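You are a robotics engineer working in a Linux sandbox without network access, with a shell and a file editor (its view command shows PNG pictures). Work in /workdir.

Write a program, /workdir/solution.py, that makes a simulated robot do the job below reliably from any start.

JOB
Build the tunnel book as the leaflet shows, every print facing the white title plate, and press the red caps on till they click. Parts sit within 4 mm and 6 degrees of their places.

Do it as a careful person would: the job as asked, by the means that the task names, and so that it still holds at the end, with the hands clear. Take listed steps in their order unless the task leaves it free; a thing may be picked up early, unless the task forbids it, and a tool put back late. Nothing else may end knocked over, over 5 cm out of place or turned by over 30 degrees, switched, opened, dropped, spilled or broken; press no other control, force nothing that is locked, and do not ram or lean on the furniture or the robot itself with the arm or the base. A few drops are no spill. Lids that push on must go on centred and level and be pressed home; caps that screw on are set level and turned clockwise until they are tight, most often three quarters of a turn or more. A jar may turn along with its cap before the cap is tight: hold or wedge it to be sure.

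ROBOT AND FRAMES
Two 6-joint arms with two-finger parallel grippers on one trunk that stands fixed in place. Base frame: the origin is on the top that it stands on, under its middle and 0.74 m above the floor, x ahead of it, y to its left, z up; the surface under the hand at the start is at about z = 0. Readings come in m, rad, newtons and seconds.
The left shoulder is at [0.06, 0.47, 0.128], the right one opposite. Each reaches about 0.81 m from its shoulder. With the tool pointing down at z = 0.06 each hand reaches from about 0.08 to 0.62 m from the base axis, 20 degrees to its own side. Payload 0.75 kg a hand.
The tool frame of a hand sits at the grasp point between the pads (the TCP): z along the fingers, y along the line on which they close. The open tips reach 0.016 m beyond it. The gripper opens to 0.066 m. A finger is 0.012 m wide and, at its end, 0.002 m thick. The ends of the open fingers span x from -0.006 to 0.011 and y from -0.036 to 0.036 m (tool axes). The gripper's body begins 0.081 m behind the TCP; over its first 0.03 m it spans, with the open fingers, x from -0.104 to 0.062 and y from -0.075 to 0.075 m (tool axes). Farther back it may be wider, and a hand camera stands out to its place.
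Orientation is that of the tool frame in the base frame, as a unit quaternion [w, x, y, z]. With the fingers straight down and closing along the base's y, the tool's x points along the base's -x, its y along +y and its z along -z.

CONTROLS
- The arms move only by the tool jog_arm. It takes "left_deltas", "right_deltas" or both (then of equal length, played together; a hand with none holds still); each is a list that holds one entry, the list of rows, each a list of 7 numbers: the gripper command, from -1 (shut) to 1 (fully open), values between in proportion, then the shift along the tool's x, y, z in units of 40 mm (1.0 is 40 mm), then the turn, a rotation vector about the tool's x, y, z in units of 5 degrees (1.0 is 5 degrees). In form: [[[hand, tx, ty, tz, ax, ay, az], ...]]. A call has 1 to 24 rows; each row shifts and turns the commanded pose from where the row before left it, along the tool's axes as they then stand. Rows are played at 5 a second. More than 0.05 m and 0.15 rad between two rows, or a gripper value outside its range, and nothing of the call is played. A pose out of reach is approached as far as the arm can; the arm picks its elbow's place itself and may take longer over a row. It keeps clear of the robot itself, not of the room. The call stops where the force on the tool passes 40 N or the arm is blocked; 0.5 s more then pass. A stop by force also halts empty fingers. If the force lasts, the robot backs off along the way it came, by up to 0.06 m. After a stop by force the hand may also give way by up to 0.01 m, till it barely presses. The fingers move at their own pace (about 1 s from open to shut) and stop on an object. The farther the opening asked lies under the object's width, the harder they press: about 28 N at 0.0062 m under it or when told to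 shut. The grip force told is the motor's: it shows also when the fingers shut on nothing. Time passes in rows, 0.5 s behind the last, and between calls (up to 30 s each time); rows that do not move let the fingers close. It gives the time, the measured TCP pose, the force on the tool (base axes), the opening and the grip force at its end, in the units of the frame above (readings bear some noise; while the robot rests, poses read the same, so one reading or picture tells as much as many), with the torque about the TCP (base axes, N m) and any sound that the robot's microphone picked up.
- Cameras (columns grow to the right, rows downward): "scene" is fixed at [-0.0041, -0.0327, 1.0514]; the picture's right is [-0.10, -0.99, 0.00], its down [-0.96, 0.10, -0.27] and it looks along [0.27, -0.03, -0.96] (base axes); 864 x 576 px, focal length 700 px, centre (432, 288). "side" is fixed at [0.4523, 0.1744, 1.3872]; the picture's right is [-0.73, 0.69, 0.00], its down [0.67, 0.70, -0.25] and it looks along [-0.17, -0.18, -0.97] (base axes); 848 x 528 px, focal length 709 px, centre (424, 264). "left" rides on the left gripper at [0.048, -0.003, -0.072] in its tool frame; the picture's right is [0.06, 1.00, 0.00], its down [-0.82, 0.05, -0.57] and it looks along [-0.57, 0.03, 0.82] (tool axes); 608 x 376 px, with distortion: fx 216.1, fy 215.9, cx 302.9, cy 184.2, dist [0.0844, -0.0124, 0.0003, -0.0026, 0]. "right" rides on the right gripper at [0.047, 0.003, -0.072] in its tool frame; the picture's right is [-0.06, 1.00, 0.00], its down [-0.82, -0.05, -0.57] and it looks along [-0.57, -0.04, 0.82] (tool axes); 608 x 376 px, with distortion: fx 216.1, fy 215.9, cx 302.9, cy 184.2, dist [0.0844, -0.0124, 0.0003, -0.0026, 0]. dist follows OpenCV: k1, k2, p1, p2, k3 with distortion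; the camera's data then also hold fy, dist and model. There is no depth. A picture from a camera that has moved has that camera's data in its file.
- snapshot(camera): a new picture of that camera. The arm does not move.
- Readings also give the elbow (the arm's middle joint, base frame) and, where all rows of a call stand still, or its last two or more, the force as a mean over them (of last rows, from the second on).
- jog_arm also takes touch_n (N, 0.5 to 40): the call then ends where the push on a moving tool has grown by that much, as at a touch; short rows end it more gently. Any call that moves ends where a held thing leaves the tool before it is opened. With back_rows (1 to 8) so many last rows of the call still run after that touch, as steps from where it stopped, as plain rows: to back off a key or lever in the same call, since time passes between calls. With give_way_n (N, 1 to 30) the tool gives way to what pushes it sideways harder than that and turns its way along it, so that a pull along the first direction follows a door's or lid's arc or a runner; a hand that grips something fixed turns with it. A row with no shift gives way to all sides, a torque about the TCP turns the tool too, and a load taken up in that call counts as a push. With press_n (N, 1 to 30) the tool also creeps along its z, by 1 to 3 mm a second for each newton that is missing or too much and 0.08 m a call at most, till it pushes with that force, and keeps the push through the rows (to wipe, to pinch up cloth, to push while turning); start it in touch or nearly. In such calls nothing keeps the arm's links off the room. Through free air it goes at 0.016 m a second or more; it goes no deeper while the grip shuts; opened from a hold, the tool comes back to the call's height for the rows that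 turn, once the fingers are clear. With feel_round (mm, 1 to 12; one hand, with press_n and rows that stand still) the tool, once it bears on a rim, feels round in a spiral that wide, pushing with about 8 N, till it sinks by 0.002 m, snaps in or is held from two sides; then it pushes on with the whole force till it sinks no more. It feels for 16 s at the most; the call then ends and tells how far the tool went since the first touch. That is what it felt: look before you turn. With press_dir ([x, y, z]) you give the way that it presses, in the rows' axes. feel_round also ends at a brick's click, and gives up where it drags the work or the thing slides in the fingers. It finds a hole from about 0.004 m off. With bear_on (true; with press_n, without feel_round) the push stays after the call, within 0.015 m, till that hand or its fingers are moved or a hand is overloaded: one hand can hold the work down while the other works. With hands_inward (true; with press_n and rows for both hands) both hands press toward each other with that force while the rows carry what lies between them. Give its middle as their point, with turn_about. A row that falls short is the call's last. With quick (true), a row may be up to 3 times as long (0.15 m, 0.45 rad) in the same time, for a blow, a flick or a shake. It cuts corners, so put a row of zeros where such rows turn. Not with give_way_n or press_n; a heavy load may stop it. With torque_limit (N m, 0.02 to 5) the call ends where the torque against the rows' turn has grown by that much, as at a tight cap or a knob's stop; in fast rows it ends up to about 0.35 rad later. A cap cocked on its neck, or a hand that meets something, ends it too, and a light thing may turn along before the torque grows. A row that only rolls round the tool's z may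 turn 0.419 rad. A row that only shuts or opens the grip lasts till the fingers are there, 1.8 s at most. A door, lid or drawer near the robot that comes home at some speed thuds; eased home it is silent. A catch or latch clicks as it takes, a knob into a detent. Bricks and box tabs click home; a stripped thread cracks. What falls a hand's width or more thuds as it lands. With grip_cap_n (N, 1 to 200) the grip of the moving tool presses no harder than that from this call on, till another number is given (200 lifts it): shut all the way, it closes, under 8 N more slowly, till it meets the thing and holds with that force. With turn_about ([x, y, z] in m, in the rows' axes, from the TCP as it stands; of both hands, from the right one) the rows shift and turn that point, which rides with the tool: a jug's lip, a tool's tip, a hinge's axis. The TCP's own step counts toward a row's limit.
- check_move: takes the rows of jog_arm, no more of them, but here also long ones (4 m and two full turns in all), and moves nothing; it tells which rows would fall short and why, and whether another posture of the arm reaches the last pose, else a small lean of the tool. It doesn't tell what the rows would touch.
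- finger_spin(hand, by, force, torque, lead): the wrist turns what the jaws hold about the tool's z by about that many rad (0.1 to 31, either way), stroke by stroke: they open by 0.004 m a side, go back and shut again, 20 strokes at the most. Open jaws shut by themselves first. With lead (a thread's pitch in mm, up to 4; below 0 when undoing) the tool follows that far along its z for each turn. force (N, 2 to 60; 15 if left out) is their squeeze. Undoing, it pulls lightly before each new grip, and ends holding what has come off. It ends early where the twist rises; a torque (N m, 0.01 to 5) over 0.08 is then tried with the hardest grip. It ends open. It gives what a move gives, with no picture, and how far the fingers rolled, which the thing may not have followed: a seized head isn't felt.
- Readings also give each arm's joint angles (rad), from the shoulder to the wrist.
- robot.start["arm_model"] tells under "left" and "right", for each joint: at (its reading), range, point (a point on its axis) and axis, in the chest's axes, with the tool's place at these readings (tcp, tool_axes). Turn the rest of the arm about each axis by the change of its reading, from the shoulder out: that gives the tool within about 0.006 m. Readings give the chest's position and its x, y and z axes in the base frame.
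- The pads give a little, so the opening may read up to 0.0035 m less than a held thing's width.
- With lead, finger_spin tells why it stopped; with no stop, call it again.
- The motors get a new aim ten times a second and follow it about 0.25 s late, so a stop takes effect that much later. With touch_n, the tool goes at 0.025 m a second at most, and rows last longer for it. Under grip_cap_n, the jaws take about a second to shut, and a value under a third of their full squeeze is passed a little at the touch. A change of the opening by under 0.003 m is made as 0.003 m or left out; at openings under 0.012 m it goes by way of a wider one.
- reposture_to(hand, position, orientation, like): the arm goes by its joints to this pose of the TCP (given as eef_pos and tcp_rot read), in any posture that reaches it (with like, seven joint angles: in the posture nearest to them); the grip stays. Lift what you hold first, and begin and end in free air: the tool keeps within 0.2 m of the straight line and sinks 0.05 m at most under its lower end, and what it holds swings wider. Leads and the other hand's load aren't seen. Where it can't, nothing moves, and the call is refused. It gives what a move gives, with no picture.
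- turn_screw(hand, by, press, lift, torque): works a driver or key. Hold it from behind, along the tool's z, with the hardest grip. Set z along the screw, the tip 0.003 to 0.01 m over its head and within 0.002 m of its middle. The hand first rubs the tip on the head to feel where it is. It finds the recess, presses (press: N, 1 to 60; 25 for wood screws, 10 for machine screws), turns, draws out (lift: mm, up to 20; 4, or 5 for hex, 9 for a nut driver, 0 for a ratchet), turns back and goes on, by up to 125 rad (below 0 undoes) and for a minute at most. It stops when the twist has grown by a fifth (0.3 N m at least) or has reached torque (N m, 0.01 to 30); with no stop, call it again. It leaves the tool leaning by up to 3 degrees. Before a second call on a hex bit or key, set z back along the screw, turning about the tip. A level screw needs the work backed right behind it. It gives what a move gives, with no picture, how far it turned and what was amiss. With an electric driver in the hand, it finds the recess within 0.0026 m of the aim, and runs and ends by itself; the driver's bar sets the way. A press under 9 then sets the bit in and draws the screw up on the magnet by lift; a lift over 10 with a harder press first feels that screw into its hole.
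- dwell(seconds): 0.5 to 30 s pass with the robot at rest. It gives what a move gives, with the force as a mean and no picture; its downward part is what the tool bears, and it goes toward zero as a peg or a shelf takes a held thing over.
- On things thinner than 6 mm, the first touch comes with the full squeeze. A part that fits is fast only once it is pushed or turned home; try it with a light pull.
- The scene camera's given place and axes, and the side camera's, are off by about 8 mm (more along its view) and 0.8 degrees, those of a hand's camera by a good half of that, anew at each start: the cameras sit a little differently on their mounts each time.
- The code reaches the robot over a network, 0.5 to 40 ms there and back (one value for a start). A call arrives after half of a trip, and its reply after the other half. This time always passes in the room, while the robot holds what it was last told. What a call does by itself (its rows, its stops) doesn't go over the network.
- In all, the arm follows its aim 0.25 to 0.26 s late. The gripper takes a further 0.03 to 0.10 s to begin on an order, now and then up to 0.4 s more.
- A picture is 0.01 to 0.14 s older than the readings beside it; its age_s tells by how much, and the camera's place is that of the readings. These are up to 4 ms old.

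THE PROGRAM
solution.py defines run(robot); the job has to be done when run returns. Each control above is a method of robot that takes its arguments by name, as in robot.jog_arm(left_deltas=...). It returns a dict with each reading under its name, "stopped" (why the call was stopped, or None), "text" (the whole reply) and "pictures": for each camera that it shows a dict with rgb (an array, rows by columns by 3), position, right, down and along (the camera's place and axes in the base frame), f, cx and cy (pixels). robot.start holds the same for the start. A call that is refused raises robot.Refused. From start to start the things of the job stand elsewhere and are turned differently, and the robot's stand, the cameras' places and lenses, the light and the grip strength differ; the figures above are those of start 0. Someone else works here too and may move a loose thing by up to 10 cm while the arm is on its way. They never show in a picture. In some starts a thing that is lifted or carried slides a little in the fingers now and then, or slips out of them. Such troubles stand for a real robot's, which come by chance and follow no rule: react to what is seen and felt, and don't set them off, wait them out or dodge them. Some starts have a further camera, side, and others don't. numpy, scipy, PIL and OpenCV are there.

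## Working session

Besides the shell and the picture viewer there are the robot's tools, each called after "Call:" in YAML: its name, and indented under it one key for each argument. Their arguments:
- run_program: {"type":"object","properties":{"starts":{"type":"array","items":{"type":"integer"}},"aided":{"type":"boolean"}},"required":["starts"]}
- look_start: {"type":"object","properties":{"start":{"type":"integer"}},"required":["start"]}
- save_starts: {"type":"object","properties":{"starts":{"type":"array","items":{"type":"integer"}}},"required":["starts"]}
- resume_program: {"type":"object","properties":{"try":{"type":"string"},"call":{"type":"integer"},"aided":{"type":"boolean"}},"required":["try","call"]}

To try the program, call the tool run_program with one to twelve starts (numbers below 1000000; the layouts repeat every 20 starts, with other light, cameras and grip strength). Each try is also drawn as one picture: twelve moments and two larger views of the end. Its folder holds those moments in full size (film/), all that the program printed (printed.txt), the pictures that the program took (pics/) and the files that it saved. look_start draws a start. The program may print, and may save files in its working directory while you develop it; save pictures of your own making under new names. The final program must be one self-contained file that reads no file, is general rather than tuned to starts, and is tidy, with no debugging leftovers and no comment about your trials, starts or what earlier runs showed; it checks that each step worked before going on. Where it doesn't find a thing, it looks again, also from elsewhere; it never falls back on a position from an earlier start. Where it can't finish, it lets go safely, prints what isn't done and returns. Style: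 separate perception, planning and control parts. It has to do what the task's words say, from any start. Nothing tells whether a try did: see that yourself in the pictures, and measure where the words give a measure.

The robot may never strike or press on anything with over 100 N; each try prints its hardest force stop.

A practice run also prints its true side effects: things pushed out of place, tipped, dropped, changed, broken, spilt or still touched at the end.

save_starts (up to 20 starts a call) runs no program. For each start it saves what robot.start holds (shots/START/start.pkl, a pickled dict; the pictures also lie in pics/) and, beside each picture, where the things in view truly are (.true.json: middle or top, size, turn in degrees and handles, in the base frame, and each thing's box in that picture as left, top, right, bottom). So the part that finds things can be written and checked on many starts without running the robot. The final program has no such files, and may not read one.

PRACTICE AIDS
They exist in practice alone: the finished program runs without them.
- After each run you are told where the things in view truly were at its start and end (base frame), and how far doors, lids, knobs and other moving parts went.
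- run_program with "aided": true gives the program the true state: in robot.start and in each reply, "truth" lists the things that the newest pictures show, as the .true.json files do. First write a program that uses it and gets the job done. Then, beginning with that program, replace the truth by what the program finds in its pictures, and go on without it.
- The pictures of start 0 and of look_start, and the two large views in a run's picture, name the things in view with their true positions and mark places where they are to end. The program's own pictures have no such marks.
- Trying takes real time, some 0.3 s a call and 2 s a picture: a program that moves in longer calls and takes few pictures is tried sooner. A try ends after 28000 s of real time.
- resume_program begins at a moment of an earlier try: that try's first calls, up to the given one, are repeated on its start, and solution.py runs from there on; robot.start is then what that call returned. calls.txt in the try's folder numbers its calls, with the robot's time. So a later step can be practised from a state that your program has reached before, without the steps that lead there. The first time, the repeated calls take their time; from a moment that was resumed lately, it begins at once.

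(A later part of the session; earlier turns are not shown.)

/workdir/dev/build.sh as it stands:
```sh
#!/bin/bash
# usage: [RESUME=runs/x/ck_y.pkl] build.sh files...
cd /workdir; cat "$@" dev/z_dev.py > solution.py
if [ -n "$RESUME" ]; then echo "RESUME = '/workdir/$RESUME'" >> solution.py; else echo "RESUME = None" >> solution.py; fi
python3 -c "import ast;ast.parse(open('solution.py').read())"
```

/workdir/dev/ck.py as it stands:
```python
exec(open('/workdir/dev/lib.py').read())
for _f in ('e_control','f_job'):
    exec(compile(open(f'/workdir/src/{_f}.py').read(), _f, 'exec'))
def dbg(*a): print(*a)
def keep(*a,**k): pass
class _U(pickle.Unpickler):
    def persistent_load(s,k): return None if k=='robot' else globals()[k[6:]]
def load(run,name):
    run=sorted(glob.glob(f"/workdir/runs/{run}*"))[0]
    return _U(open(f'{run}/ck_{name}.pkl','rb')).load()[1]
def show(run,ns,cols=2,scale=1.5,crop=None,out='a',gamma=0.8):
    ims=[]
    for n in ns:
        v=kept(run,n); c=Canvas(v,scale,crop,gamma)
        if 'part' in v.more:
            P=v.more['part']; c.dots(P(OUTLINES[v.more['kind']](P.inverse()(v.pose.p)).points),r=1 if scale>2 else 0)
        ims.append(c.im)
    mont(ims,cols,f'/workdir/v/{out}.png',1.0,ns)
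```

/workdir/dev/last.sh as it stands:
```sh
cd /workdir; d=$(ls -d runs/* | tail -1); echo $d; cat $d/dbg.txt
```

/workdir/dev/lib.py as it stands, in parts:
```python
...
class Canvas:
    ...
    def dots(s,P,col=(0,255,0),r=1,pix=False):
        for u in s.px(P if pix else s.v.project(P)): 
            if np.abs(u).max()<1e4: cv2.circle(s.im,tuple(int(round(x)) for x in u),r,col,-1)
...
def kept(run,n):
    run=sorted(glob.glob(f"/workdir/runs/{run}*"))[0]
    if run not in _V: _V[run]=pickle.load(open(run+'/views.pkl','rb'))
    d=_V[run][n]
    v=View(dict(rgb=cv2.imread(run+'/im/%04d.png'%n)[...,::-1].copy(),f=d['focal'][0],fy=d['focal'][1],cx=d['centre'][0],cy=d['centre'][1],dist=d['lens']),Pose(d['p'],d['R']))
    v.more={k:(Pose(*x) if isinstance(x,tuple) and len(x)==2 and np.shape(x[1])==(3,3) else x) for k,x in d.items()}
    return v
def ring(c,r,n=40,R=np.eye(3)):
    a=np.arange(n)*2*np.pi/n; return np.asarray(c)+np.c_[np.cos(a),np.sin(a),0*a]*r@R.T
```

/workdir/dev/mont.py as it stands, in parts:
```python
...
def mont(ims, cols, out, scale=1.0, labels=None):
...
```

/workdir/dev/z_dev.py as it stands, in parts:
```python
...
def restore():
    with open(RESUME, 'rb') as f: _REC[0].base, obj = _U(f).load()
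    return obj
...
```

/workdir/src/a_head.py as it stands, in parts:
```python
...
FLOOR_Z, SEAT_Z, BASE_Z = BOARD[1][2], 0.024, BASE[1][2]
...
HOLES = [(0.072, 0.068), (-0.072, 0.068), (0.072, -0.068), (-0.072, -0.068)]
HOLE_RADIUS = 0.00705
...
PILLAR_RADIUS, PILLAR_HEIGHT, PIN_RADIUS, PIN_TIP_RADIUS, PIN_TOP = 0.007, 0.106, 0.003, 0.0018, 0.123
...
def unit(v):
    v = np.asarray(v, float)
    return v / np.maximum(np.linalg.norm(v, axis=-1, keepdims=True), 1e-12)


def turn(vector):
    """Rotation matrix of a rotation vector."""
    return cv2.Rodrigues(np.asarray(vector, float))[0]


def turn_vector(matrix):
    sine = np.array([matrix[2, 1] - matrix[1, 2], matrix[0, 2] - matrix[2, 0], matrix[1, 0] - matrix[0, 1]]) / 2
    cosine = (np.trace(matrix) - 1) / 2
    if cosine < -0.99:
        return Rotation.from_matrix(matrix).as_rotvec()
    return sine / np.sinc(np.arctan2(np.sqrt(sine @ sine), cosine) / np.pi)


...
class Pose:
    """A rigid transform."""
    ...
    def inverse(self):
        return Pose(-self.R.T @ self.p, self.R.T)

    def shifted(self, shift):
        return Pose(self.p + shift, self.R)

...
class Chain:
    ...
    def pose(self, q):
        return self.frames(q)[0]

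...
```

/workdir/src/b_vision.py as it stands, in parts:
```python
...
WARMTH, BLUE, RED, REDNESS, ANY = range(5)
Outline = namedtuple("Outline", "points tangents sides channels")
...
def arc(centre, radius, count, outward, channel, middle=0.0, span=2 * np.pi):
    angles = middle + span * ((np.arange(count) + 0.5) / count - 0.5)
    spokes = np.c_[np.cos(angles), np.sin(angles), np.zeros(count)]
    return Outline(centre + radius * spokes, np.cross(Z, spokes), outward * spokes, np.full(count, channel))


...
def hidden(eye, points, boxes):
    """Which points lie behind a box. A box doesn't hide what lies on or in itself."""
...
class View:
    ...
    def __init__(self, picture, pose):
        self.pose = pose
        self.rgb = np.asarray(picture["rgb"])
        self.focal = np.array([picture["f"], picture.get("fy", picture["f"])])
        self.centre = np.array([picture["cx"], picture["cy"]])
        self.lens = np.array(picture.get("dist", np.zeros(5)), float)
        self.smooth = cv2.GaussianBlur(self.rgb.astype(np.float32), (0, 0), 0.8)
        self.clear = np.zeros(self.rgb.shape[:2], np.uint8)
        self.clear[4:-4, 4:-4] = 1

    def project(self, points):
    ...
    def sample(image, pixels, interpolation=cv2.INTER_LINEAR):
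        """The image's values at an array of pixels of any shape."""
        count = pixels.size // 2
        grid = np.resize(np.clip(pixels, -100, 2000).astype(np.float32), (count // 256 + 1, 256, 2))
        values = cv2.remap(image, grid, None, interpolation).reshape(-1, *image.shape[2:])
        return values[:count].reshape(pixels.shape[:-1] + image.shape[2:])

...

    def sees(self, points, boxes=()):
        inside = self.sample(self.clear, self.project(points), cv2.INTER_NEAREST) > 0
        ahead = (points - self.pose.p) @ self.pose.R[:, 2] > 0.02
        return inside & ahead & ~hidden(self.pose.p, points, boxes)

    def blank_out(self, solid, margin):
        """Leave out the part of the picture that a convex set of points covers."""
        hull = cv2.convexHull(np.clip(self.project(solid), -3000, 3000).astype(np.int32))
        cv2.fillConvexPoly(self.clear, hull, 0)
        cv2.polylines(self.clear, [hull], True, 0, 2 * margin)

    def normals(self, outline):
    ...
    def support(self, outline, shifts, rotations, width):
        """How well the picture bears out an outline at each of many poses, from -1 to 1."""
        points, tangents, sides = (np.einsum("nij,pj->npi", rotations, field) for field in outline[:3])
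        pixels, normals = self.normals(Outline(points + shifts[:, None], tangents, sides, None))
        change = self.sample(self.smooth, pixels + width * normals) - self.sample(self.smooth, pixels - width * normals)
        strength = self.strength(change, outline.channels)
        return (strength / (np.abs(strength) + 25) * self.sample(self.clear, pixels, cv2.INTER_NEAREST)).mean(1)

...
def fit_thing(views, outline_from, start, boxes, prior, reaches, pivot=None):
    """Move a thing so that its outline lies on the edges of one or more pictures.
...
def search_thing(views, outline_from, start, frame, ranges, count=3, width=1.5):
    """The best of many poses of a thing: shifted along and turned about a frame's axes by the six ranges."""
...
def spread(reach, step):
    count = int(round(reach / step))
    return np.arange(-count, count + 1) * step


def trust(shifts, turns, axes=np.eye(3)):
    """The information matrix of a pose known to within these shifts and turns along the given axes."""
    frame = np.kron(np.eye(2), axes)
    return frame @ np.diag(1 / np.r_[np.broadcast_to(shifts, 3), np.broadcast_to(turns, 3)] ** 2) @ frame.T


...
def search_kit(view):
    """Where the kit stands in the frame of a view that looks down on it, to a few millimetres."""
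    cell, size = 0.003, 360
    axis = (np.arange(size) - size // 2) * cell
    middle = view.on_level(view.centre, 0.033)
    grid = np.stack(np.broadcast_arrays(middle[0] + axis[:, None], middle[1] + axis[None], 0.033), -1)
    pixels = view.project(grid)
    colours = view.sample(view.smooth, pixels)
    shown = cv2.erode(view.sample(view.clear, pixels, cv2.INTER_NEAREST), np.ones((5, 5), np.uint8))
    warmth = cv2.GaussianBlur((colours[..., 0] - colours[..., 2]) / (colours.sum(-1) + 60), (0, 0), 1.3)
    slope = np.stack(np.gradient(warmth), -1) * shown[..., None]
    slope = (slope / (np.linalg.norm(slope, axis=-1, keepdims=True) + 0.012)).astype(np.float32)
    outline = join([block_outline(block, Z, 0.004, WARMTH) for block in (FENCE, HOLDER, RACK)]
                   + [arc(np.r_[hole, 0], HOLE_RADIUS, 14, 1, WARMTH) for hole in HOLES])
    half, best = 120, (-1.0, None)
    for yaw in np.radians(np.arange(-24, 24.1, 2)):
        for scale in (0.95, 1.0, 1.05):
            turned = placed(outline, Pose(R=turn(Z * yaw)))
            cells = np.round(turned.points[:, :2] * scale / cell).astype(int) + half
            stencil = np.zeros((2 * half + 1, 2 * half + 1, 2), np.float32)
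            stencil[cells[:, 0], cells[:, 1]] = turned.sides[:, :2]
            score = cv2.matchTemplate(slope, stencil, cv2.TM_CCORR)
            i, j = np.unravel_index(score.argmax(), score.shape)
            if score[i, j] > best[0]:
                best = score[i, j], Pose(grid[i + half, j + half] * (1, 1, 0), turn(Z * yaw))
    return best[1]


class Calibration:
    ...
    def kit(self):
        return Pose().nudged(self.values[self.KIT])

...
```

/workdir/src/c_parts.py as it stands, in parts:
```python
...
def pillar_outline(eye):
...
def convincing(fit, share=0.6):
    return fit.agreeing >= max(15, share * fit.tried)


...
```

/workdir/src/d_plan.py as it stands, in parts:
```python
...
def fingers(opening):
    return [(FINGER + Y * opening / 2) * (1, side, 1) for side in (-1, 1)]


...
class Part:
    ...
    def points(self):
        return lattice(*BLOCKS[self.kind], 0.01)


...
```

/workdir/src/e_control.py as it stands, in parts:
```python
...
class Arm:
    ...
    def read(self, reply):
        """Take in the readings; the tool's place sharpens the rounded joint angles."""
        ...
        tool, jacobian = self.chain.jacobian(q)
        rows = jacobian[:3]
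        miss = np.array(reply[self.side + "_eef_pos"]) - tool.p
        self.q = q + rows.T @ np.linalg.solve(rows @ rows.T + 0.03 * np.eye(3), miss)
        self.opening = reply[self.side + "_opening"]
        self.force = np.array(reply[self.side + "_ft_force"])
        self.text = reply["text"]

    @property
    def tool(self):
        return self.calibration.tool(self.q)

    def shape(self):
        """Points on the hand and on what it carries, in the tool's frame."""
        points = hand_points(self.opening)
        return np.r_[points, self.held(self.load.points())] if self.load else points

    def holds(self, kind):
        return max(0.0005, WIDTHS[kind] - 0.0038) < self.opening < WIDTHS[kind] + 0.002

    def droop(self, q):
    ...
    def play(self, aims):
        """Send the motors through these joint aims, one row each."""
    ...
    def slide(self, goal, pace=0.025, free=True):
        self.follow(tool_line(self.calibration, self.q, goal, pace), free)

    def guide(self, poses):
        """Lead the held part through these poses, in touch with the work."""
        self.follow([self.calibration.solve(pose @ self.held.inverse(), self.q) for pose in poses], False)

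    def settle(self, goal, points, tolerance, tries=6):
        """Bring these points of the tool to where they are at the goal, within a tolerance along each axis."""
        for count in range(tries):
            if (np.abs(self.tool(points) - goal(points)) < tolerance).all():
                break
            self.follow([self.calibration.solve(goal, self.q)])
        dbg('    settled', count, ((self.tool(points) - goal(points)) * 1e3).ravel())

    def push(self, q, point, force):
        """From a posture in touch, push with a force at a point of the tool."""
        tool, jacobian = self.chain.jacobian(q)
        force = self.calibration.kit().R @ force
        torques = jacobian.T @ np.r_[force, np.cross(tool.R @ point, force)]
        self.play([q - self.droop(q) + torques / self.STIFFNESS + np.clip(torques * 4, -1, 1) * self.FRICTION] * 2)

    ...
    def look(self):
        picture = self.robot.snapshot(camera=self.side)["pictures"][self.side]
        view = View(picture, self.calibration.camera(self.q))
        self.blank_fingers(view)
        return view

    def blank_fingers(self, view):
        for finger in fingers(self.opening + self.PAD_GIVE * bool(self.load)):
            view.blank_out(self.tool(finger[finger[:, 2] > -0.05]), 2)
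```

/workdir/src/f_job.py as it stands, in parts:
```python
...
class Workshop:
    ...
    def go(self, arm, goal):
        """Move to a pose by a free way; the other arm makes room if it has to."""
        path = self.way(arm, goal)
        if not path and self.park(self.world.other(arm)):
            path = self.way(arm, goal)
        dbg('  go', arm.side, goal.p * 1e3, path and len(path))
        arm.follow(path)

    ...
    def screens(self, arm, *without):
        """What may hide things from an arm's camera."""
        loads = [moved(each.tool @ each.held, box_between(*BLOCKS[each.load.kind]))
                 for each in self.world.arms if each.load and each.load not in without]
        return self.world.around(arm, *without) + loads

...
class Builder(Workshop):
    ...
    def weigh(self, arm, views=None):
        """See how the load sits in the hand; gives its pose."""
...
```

```bash
cd /workdir; dev/last.sh | grep  ">>\|Error\|Trouble\|grip" | cut -c1-190
```

```text
[255 359s]   gripped 12.60
[259 366s] >> TRIAL 3 0 0 [-26.    0.3  71.9]
[264 371s] >> dragged [-1.2 -1.9 38.2] [-1.5 -9.4] blind [-1.9  0.2 37.8]
[266 373s] >> upright [-1.4 -2.  32.7] [-1.9 -0.6] blind [-1.8  0.3 31.1]
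[269 376s] >> TRIAL 3 0 1.50 [-24.    0.4  72.5]
[273 381s] >> dragged [-0.7 -1.4 37.1] [-1.8 -9.2] blind [-1.1  0.9 36.8]
[275 382s] >> upright [-0.4 -1.3 32.2] [-2.1 -0.6] blind [-0.5  1.2 32.1]
[278 385s] >> TRIAL 3 0 -1.50 [-22.    0.7  72.6]
[282 390s] >> dragged [-0.8 -1.8 38.5] [-0.1 -8.8] blind [-0.9 -1.1 39. ]
[284 392s] >> upright [-0.1 -1.5 32.7] [-0.  -0.9] blind [-0.7 -1.3 32.9]
[287 394s] >> TRIAL 3 1.50 0 [-21.7   0.2  73.2]
[293 401s] >> dragged [ 1.4 -1.3 41.3] [-1.9 -9.5] blind [ 0.7  2.3 40.9]
[295 402s] >> upright [ 1.6 -1.  42.2] [-5.  -0.4] blind [ 2.3  6.9 41.5]
[298 405s] >> TRIAL 3 -1.50 0 [-27.6   0.3  70.6]
[302 410s] >> dragged [-2.3 -2.5 42.8] [-1.2 -9.5] blind [-2.4 -1.  37.1]
[304 413s] >> upright [-2.  -2.3 38.8] [-1.2 -0.7] blind [-2.3 -0.8 32.9]
[307 416s] >> TRIAL 3 1 1 [-25.6   1.9  71.4]
[311 421s] >> dragged [-0.2 -0.4 41.7] [-0.9 -8.9] blind [-0.6  0.4 39.2]
[313 422s] >> upright [-0.7  0.4 33.2] [-0.1 -0. ] blind [-0.7  0.4 33.2]
[316 426s] >> TRIAL 3 -1 -1 [-24.7   2.4  71.3]
[319 430s] >> dragged [-0.8 -1.7 38.9] [ 0.3 -8.8] blind [-0.8 -1.7 38.9]
[321 432s] >> upright [-2.  -2.4 35.9] [-1.   0.3] blind [-0.3 -1.4 32.9]
[324 439s] >> TRIAL 2 0 0 [-22.4   1.7  72.7]
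[329 445s] >> dragged [ 6.3  0.3 44. ] [-0.7  9.1] blind [ 8.1  1.8 43.2]
[331 446s] >> upright [ 5.8  0.5 42.9] [ 0.3 -0.3] blind [ 6.6  1.4 42.5]
[334 449s] >> TRIAL 2 0 1.50 [-23.1   0.9  72. ]
[340 456s] >> dragged [ 7.9  4.8 43.6] [0.8 7.7] blind [ 7.4  4.6 43.6]
[342 457s] >> upright [ 4.2  0.7 42.7] [-0.6  0.1] blind [ 6.1  3.9 42.8]
[345 460s] >> TRIAL 2 0 -1.50 [-23.6   0.8  71.6]
[349 465s] >> dragged [ 4.  -1.4 43.6] [-1.  9.] blind [ 6.2  1.5 43.6]
[351 467s] >> upright [ 4.1 -0.8 42.7] [-0.3 -0.6] blind [ 4.8  1.  42.6]
[354 470s] >> TRIAL 2 1.50 0 [-24.1   0.9  71.1]
[358 475s] >> dragged [ 7.6  4.6 42.5] [1.  8.2] blind [ 7.5  4.2 43.6]
[360 477s] >> upright [ 4.2  0.3 42.7] [-0.4  0.1] blind [ 5.6  2.8 42.7]
[363 480s] >> TRIAL 2 -1.50 0 [-24.5   0.9  70.7]
[367 485s] >> dragged [ 0.4 -1.2 40.9] [-0.7  9.5] blind [ 2.5  0.9 40.1]
[369 487s] >> upright [ 0.6 -0.3 33.4] [-0.4  0.7] blind [ 1.4 -0.4 31.5]
[372 490s] >> TRIAL 2 1 1 [-24.4   0.2  70.4]
[377 496s] >> dragged [ 5.  -0.  43.4] [-0.1  8.6] blind [ 6.3  1.7 43.8]
[379 498s] >> upright [ 8.2  4.  43. ] [ 1.6 -1.7] blind [ 6.5  2.4 43. ]
[382 500s] >> TRIAL 2 -1 -1 [-25.3  -0.2  70.9]
[389 507s] >> dragged [ 2.5  4.8 38.6] [2.4 7.5] blind [ 2.1  2.3 40.2]
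[391 510s] >> upright [ 0.6 -4.  31.7] [-2.1 -0.1] blind [ 0.4 -0.9 29.3]
```

```bash
cd /workdir; cat > /tmp/t.py <<'E'
exec(open('/workdir/dev/ck.py').read())
ims=[]
import re
L=open('/workdir/runs/020_start1/dbg.txt').read().split('\n')
print([l for l in L if 'base' in l][:16])
for n in (259,264,266,324,367,369):
    v=kept('020',n); P=v.more['part']; u=v.project(P.p).astype(int); c=Canvas(v,5,(u[0]-45,u[1]-30,u[0]+45,u[1]+45),0.8)
    c.dots(P(pillar_outline(P.inverse()(v.pose.p)).points)); 
    for h in HOLES: c.dots(ring((*h,0.042),0.00705,20),(255,0,0))
    ims.append(c.im)
mont(ims,3,'/workdir/v/a.png')
E
python3 /tmp/t.py
```

```text
['[259 366s]   base [ 1.2 -0.7  0.2 -0.3 -0.4 -3. ]', '[269 376s]   base [ 1.  -0.7  0.4 -0.6 -0.6 -3.4]', '[278 385s]   base [ 1.  -0.6  0.3 -0.4 -0.6 -4. ]', '[287 394s]   base [ 0.8 -1.   0.4 -0.7 -1.  -5.5]', '[298 405s]   base [ 0.6 -0.7  0.2 -0.4 -0.7 -5.1]', '[307 416s]   base [ 0.8 -0.9  0.2 -0.2 -0.3 -2.7]', '[316 426s]   base [ 0.8 -0.9  0.2 -0.1 -0.4 -3.4]', '[324 439s]   base [-0.3 -0.3  0.2 -0.3  0.5 -1.6]', '[334 449s]   base [-0.3 -0.2  0.1 -0.2  0.3 -0.6]', '[345 460s]   base [-0.1 -0.3  0.2 -0.3  0.5 -0.5]', '[354 470s]   base [-0.2 -0.4  0.1 -0.2  0.4 -0.6]', '[363 480s]   base [-0.1 -0.4  0.1 -0.1  0.3 -1.6]', '[372 490s]   base [-0.4 -0.3  0.1 -0.2  0.4 -0.4]', '[382 500s]   base [-0.2 -0.5  0.1 -0.2  0.4 -1.2]']
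```

View /workdir/v/a.png

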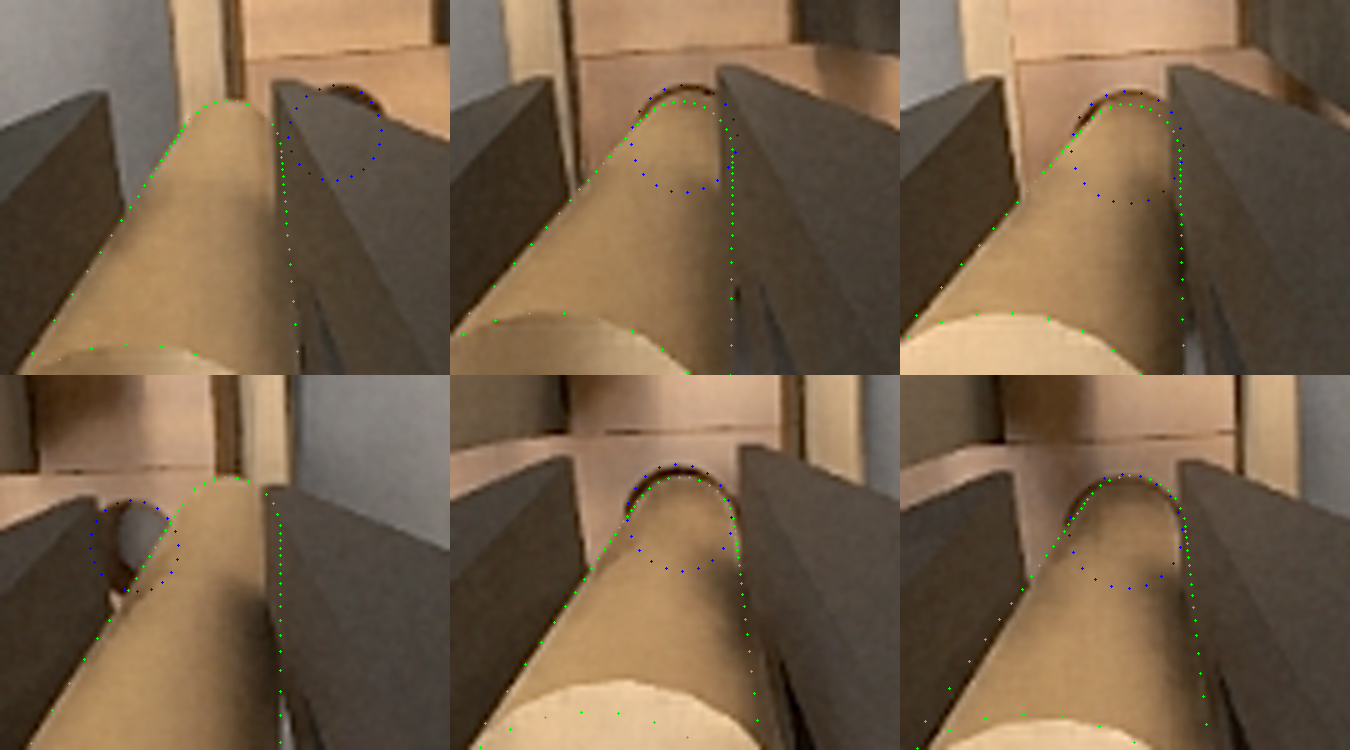

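```bash
cd /workdir; cat > /tmp/t.py <<'E'
exec(open('/workdir/dev/ck.py').read())
B=load('020','held'); arm=B.right
ims=[]
for n in (259,324):
    v=kept('020',n); P=v.more['part']; T=v.more['tool']; c=Canvas(v,2.5,(160,100,440,376),0.8)
    c.dots(P(pillar_outline(P.inverse()(v.pose.p)).points)); 
    for f in fingers(0.0126+0.0013): c.dots(T(f[f[:,2]>-0.05]),(0,0,255))
    ims.append(c.im)
mont(ims,3,'/workdir/v/a.png')
E
python3 /tmp/t.py
```

```text
(no output)
```

View /workdir/v/a.png

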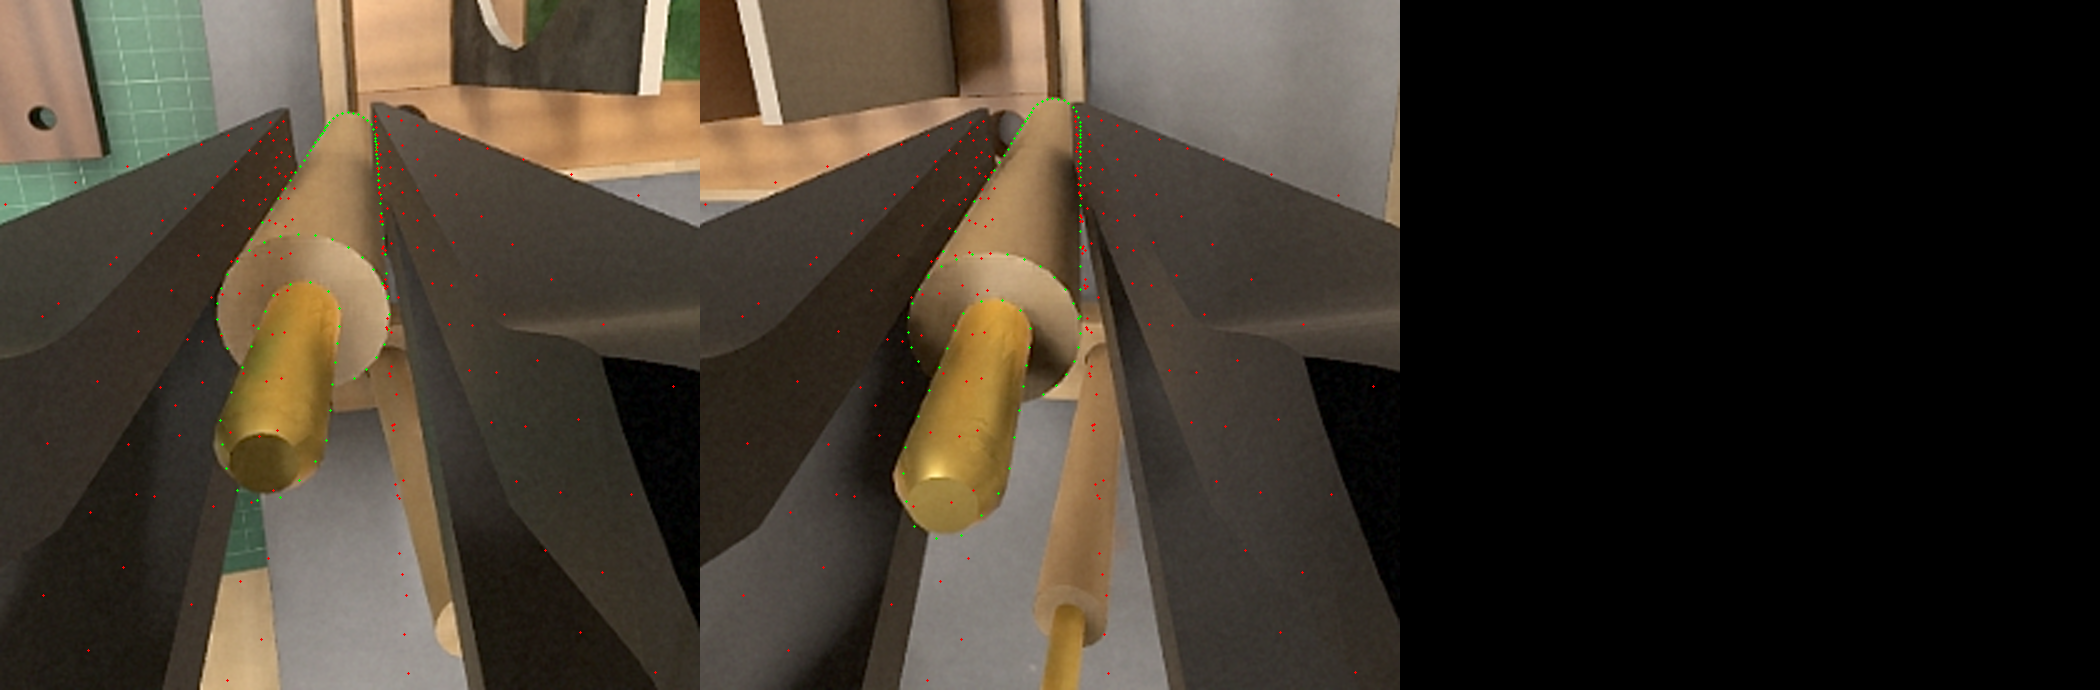

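```bash
cd /workdir; python3 - <<'E'
p='/workdir/src/b_vision.py'; s=open(p).read()
s=s.replace('''        self.clear = np.zeros(self.rgb.shape[:2], np.uint8)
        self.clear[4:-4, 4:-4] = 1
''','''        self.range = np.zeros(self.rgb.shape[:2], np.float32)
        self.range[4:-4, 4:-4] = 10.0
''')
s=s.replace('''    def sees(self, points, boxes=()):
        inside = self.sample(self.clear, self.project(points), cv2.INTER_NEAREST) > 0
        ahead = (points - self.pose.p) @ self.pose.R[:, 2] > 0.02
        return inside & ahead & ~hidden(self.pose.p, points, boxes)

    def blank_out(self, solid, margin):
        """Leave out the part of the picture that a convex set of points covers."""
        hull = cv2.convexHull(np.clip(self.project(solid), -3000, 3000).astype(np.int32))
        cv2.fillConvexPoly(self.clear, hull, 0)
        cv2.polylines(self.clear, [hull], True, 0, 2 * margin)
''','''    def depths(self, points):
        return (points - self.pose.p) @ self.pose.R[:, 2]

    def shows(self, points, pixels):
        depths = self.depths(points)
        return (depths > 0.02) & (depths < self.sample(self.range, pixels, cv2.INTER_NEAREST))

    def sees(self, points, boxes=()):
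        return self.shows(points, self.project(points)) & ~hidden(self.pose.p, points, boxes)

    def blank_out(self, solids, margin):
        """Leave out what lies behind these convex sets of points."""
        cover = np.full_like(self.range, 10.0)
        for depth, k in sorted(((float(self.depths(solid).min()), k) for k, solid in enumerate(solids)), reverse=True):
            hull = cv2.convexHull(np.clip(self.project(solids[k]), -3000, 3000).astype(np.int32))
            cv2.fillConvexPoly(cover, hull, depth)
            cv2.polylines(cover, [hull], True, depth, 2 * margin)
        self.range = np.minimum(self.range, cover)
''')
s=s.replace('''        pixels, normals = self.normals(Outline(points + shifts[:, None], tangents, sides, None))
''','''        points = points + shifts[:, None]
        pixels, normals = self.normals(Outline(points, tangents, sides, None))
''')
s=s.replace("self.sample(self.clear, pixels, cv2.INTER_NEAREST)).mean(1)","self.shows(points, pixels)).mean(1)")
s=s.replace("cv2.erode(view.sample(view.clear, pixels, cv2.INTER_NEAREST), np.ones((5, 5), np.uint8))","cv2.erode(view.shows(grid, pixels).astype(np.uint8), np.ones((5, 5), np.uint8))")
open(p,'w').write(s)
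p='/workdir/src/e_control.py'; s=open(p).read()
s=s.replace('''        for finger in fingers(self.opening + self.PAD_GIVE * bool(self.load)):
            view.blank_out(self.tool(finger[finger[:, 2] > -0.05]), 2)
''','''        sections = self.tool(np.reshape(fingers(self.opening + self.PAD_GIVE * bool(self.load)), (2, -1, 10, 3)))
        view.blank_out([finger[k:k + 2].reshape(-1, 3) for finger in sections for k in range(11)], 2)
''')
s=s.replace('''    def push(self''','''    def swing(self, point, shift):
        """Drag a point of the tool sideways by the shoulder's turn alone, so that it keeps its height."""
        nudge = np.eye(6)[0] * 1e-3
        slope = (self.calibration.tool(self.q + nudge)(point) - self.tool(point)) / 1e-3
        angle = slope @ shift / (slope @ slope)
        self.play([self.aim + np.eye(6)[0] * (angle * k / 4 + np.sign(angle) * self.FRICTION[0]) for k in range(1, 5)])

    def push(self''')
s=s.replace('''    def shape(self):''','''    @property
    def shoulder(self):
        return self.calibration.kit().inverse()(self.chain.points[0])

    def shape(self):''')
open(p,'w').write(s)
p='/workdir/src/c_parts.py'; s=open(p).read()
s+='''

def see_hole(view, hole, boxes):
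    """The middle of an empty hole in the base's top, or None."""
    rim, start = arc(np.zeros(3), HOLE_RADIUS, 30, 1, WARMTH), Pose((*hole, BASE_Z))
    start, = search_thing([view], lambda eye: rim, start, start, [spread(0.003, 0.001)] * 2 + [0] * 4, 1)
    fit = fit_thing([view], lambda eye: rim, start, boxes, trust((0.002, 0.002, 0.0002), 0.001), (3, 2, 1.5))
    dbg('  hole', fit.agreeing, fit.tried, (fit.pose.p - (*hole, BASE_Z)) * 1e3)
    return fit.pose.p if convincing(fit) else None
'''
open(p,'w').write(s)
E
cat > dev/x6.py <<'E'

def run(robot):
    self = restore(); arm = self.right
    for k in (2, 3):
      t = np.cross(Z, unit((np.r_[HOLES[k], 0] - arm.shoulder) * (1, 1, 0))); t *= np.sign(t[0])
      for n, (ex, ey) in enumerate(((0, 0), (0, 1.5), (0, -1.5), (1.5, 0), (-1.5, 0), (1, 1), (-1, -1), (1, -1), (-1, 1))):
        e = np.array([ex, ey, 0]) * 1e-3
        def at(beyond, depth, tilt): return Pose(hole + e + t * (PILLAR_RADIUS + beyond * 1e-3) - Z * depth * 1e-3, turn(np.cross(Z, t) * np.radians(tilt))) @ Pose(-PILLAR_RADIUS * t)
        def rel(P): r = P(PILLAR_RADIUS * t) - hole; return np.array([r @ t - PILLAR_RADIUS, r @ np.cross(Z, t), -r[2]]) * 1e3
        def report(tag):
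            held = arm.held; blind = arm.tool @ held; P = self.weigh(arm); arm.held = held
            dbg('>>', tag, rel(P), np.degrees(turn_vector(P.R))[:2], 'blind', rel(blind)); return P
        hole = np.r_[HOLES[k], BASE_Z]
        g = at(0, -12, 16).shifted(-0.018 * Y) @ arm.held.inverse()
        self.go(arm, g) if n == 0 else arm.slide(g, 0.012)
        view = arm.look(); self.weigh(arm, [view]); seen = see_hole(view, HOLES[k], self.screens(arm))
        hole = hole if seen is None else seen
        dbg('>> TRIAL', k, ex, ey, arm.held.p * 1e3, hole * 1e3)
        arm.slide(at(-3, -4, 16) @ arm.held.inverse(), 0.01)
        arm.settle(at(-3, -2.5, 16) @ arm.held.inverse(), [arm.held.p], (0.001, 0.001, 0.002))
        arm.guide([at(-3, d, 16) for d in (0, 2, 3)])
        dbg('>>   landed', rel(arm.tool @ arm.held))
        if rel(arm.tool @ arm.held)[2] < 1: arm.guide([at(-3, d, 16) for d in (4, 5)]); dbg('>>   again', rel(arm.tool @ arm.held))
        arm.swing(arm.held.p, 0.014 * t)
        report('dragged')
        arm.guide([at(*w) for w in ((8, 5, 14), (8, 6, 11), (7, 7, 8), (6, 8, 5), (4, 10, 2.5), (2, 11, 0), (0, 12, 0))])
        P = report('upright')
        arm.guide([Pose((*P.p[:2], z), P.R) for z in np.linspace(P.p[2], 0.052, 4)[1:]])
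E
grep CHECKP runs/020_start1/dbg.txt; RESUME=runs/020_start1/ck_held.pkl dev/build.sh src/[a-f]_*.py dev/x6.py
```

```text
[257 361s] CHECKPOINT held 257
```

Call:
resume_program:
  try: "runs/020_start1"
  call: 257
  aided: true

```text
start 1: the program ran to its end; ended at 412 s after 43 calls; force stops 0; side effects: tunnel pillar2 is still touched; tunnel card orange is still touched; picture: runs/021_start1/film.png
truly, at the start (base frame, m): black scene card middle [0.325, 0.25, 0.071], turned -90.0 degrees; green scene card middle [0.445, 0.25, 0.071], turned -90.0 degrees; teal scene card middle [0.245, 0.25, 0.071], turned -90.0 degrees; blue scene card middle [0.365, 0.25, 0.071], turned -90.0 degrees; purple scene card middle [0.285, 0.25, 0.071], turned -90.0 degrees; orange scene card middle [0.405, 0.25, 0.071], turned -90.0 degrees; pillar middle [0.255, -0.13, 0.08], turned 90.0 degrees; pillar middle [0.315, -0.13, 0.08], turned 90.0 degrees; pillar middle [0.375, -0.13, 0.08], turned 90.0 degrees; pillar middle [0.435, -0.13, 0.08], turned 90.0 degrees; top rail middle [0.345, -0.253, 0.023], turned -105.0 degrees; top rail middle [0.418, -0.335, 0.023], turned 98.0 degrees; red end cap middle [0.166, -0.232, 0.009], turned 78.0 degrees; red end cap middle [0.315, -0.192, 0.027], turned 90.0 degrees; red end cap middle [0.479, -0.182, 0.027], turned -34.0 degrees; red end cap middle [0.479, -0.038, 0.027], turned -51.0 degrees
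truly, at the end (base frame, m): black scene card middle [0.29, 0.016, 0.084], turned -95.0 degrees; green scene card middle [0.312, 0.014, 0.084], turned -95.0 degrees; teal scene card middle [0.334, 0.013, 0.084], turned -95.0 degrees; blue scene card middle [0.356, 0.01, 0.085], turned -95.0 degrees; purple scene card middle [0.378, 0.008, 0.085], turned -95.0 degrees; orange scene card middle [0.399, 0.007, 0.086], turned -95.0 degrees; pillar middle [0.255, -0.13, 0.08], turned 90.0 degrees; pillar middle [0.315, -0.13, 0.08], turned 90.0 degrees; pillar middle [0.413, -0.059, 0.1], turned 69.0 degrees; pillar middle [0.435, -0.13, 0.08], turned 90.0 degrees; top rail middle [0.15, 0.032, 0.005], turned 0.0 degrees; top rail middle [0.418, -0.335, 0.023], turned 98.0 degrees; red end cap middle [0.166, -0.232, 0.009], turned 78.0 degrees; red end cap middle [0.315, -0.192, 0.027], turned 90.0 degrees; red end cap middle [0.479, -0.182, 0.027], turned -34.0 degrees; red end cap middle [0.148, -0.13, 0.009], turned -131.0 degrees
EXC
```

```bash
cd /workdir; dev/last.sh | grep  ">>\|Error\|Trouble\|grip" | cut -d' ' -f4- | cut -c1-190; dev/last.sh | grep "in hand\|hole" | head -12
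```

```text
TRIAL 2 0 0 [-27.9  -1.   71.5] [ 72.6 -68.3  42. ]
  landed [-2.2  1.3  0.6]
  again [-1.3  1.6  1.1]
dragged [2.7 0.2 2.6] [10.7 12.9] blind [2.7 0.2 2.6]
upright [-0.1  3.4  0.1] [ 1.2 -0.7] blind [-0.1  3.4  0.1]
TRIAL 2 0 1.50 [-27.9  -1.   71.5] [ 72.4 -68.4  42. ]
  landed [-4.3  0.   2. ]
dragged [ 3.9 -1.   6.1] [10.1 13.2] blind [ 3.9 -1.   6.1]
upright [ 0.9 -0.4 15.5] [-0.3  0.4] blind [ 0.9 -0.4 15.5]
TRIAL 2 0 -1.50 [-23.7   2.   72.4] [ 72.6 -68.3  42. ]
  landed [-2.4  1.6 -0.5]
  again [-2.4  2.  -0.4]
dragged [ 6.9 -1.6  5.9] [10.2 12.8] blind [ 6.9 -1.6  5.9]
upright [ 0.1 -2.  14.3] [3.  1.2] blind [ 1.9 -0.2 14. ]
TRIAL 2 1.50 0 [-23.7   2.   72.4] [ 72. -68.  42.]
  landed [-2.1  0.1  2.6]
dragged [ 9.7 -0.2  2.8] [10.2 12.6] blind [ 9.7 -0.2  2.8]
 raise Trouble(f"a {arm.load.kind} slipped out")
slipped out
[259 365s]   in hand 40 51 [-0.8 -1.3  0.7 -5.9  7.4  4.1] at [ 72.2 -86.9  59.2]
[259 365s]   hole 29 30 [ 0.6 -0.3  0. ]
[268 373s]   in hand 16 47 [ 0.6  0.4 -3.2 15.5 -9.6 -7.1] at [ 75.7 -69.4  38.3]
[270 376s]   in hand 20 55 [  0.2  -3.   -0.8 -34.3   1.3   0.2] at [ 74.9 -68.5  41.2]
[273 379s]   in hand 18 48 [ -0.9   1.5  -4.8  60.7  -2.6 -15.5] at [ 71.4 -83.1  50. ]
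[273 379s]   hole 29 30 [ 0.4 -0.4  0. ]
[278 385s]   in hand 21 48 [  1.1   8.2   1.1  75.7  -8.  -20.7] at [ 76.3 -63.4  39.1]
[280 388s]   in hand 21 43 [  1.   -3.4   2.6 -42.6  -3.2   0.2] at [ 73.8 -72.6  29.2]
[283 391s]   in hand 39 46 [  3.1   4.1   0.6  52.4 -24.6 -21.3] at [ 74.5 -84.2  54.4]
[283 391s]   hole 30 30 [ 0.6 -0.3  0. ]
[289 397s]   in hand 18 46 [ -2.8  -3.3  -3.1 -58.7  17.6  20.2] at [ 74.6 -77.2  35. ]
[291 400s]   in hand 29 32 [-2.5 -0.3 -0.  48.  23.5  3.4] at [ 71.5 -69.9  28.1]
```

```bash
cd /workdir; cat > /tmp/t.py <<'E'
exec(open('/workdir/dev/ck.py').read())
show('021',[259,268,270,273,278,280,289,291],4,2.2,(220,80,400,340))
E
python3 /tmp/t.py; dev/last.sh | tail -22 | cut -c1-150 | head -12
```

```text
[291 400s]   in hand 29 32 [-2.5 -0.3 -0.  48.  23.5  3.4] at [ 71.5 -69.9  28.1]
[291 400s] >> upright [ 0.1 -2.  14.3] [3.  1.2] blind [ 1.9 -0.2 14. ]
[294 403s]   in hand 24 62 [ -0.6  -0.9  -4.2 -82.3  -4.2  15.7] at [ 74.2 -88.3  47. ]
[294 403s]   hole 0 30 [3. 3. 0.]
[294 403s] >> TRIAL 2 1.50 0 [-23.7   2.   72.4] [ 72. -68.  42.]
[296 406s]     settled 1 [ 0.5  0.2 -0.1]
[297 408s] >>   landed [-2.1  0.1  2.6]
[299 409s]   in hand 26 61 [  -0.4   -3.3    1.6 -106.8    8.1   26.6] at [ 79.4 -77.5  42.7]
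[299 409s] >> dragged [ 9.7 -0.2  2.8] [10.2 12.6] blind [ 9.7 -0.2  2.8]
[300 412s] Traceback (most recent call last):
  File "solution.py", line 1915, in run
    try: _inner(r)
```

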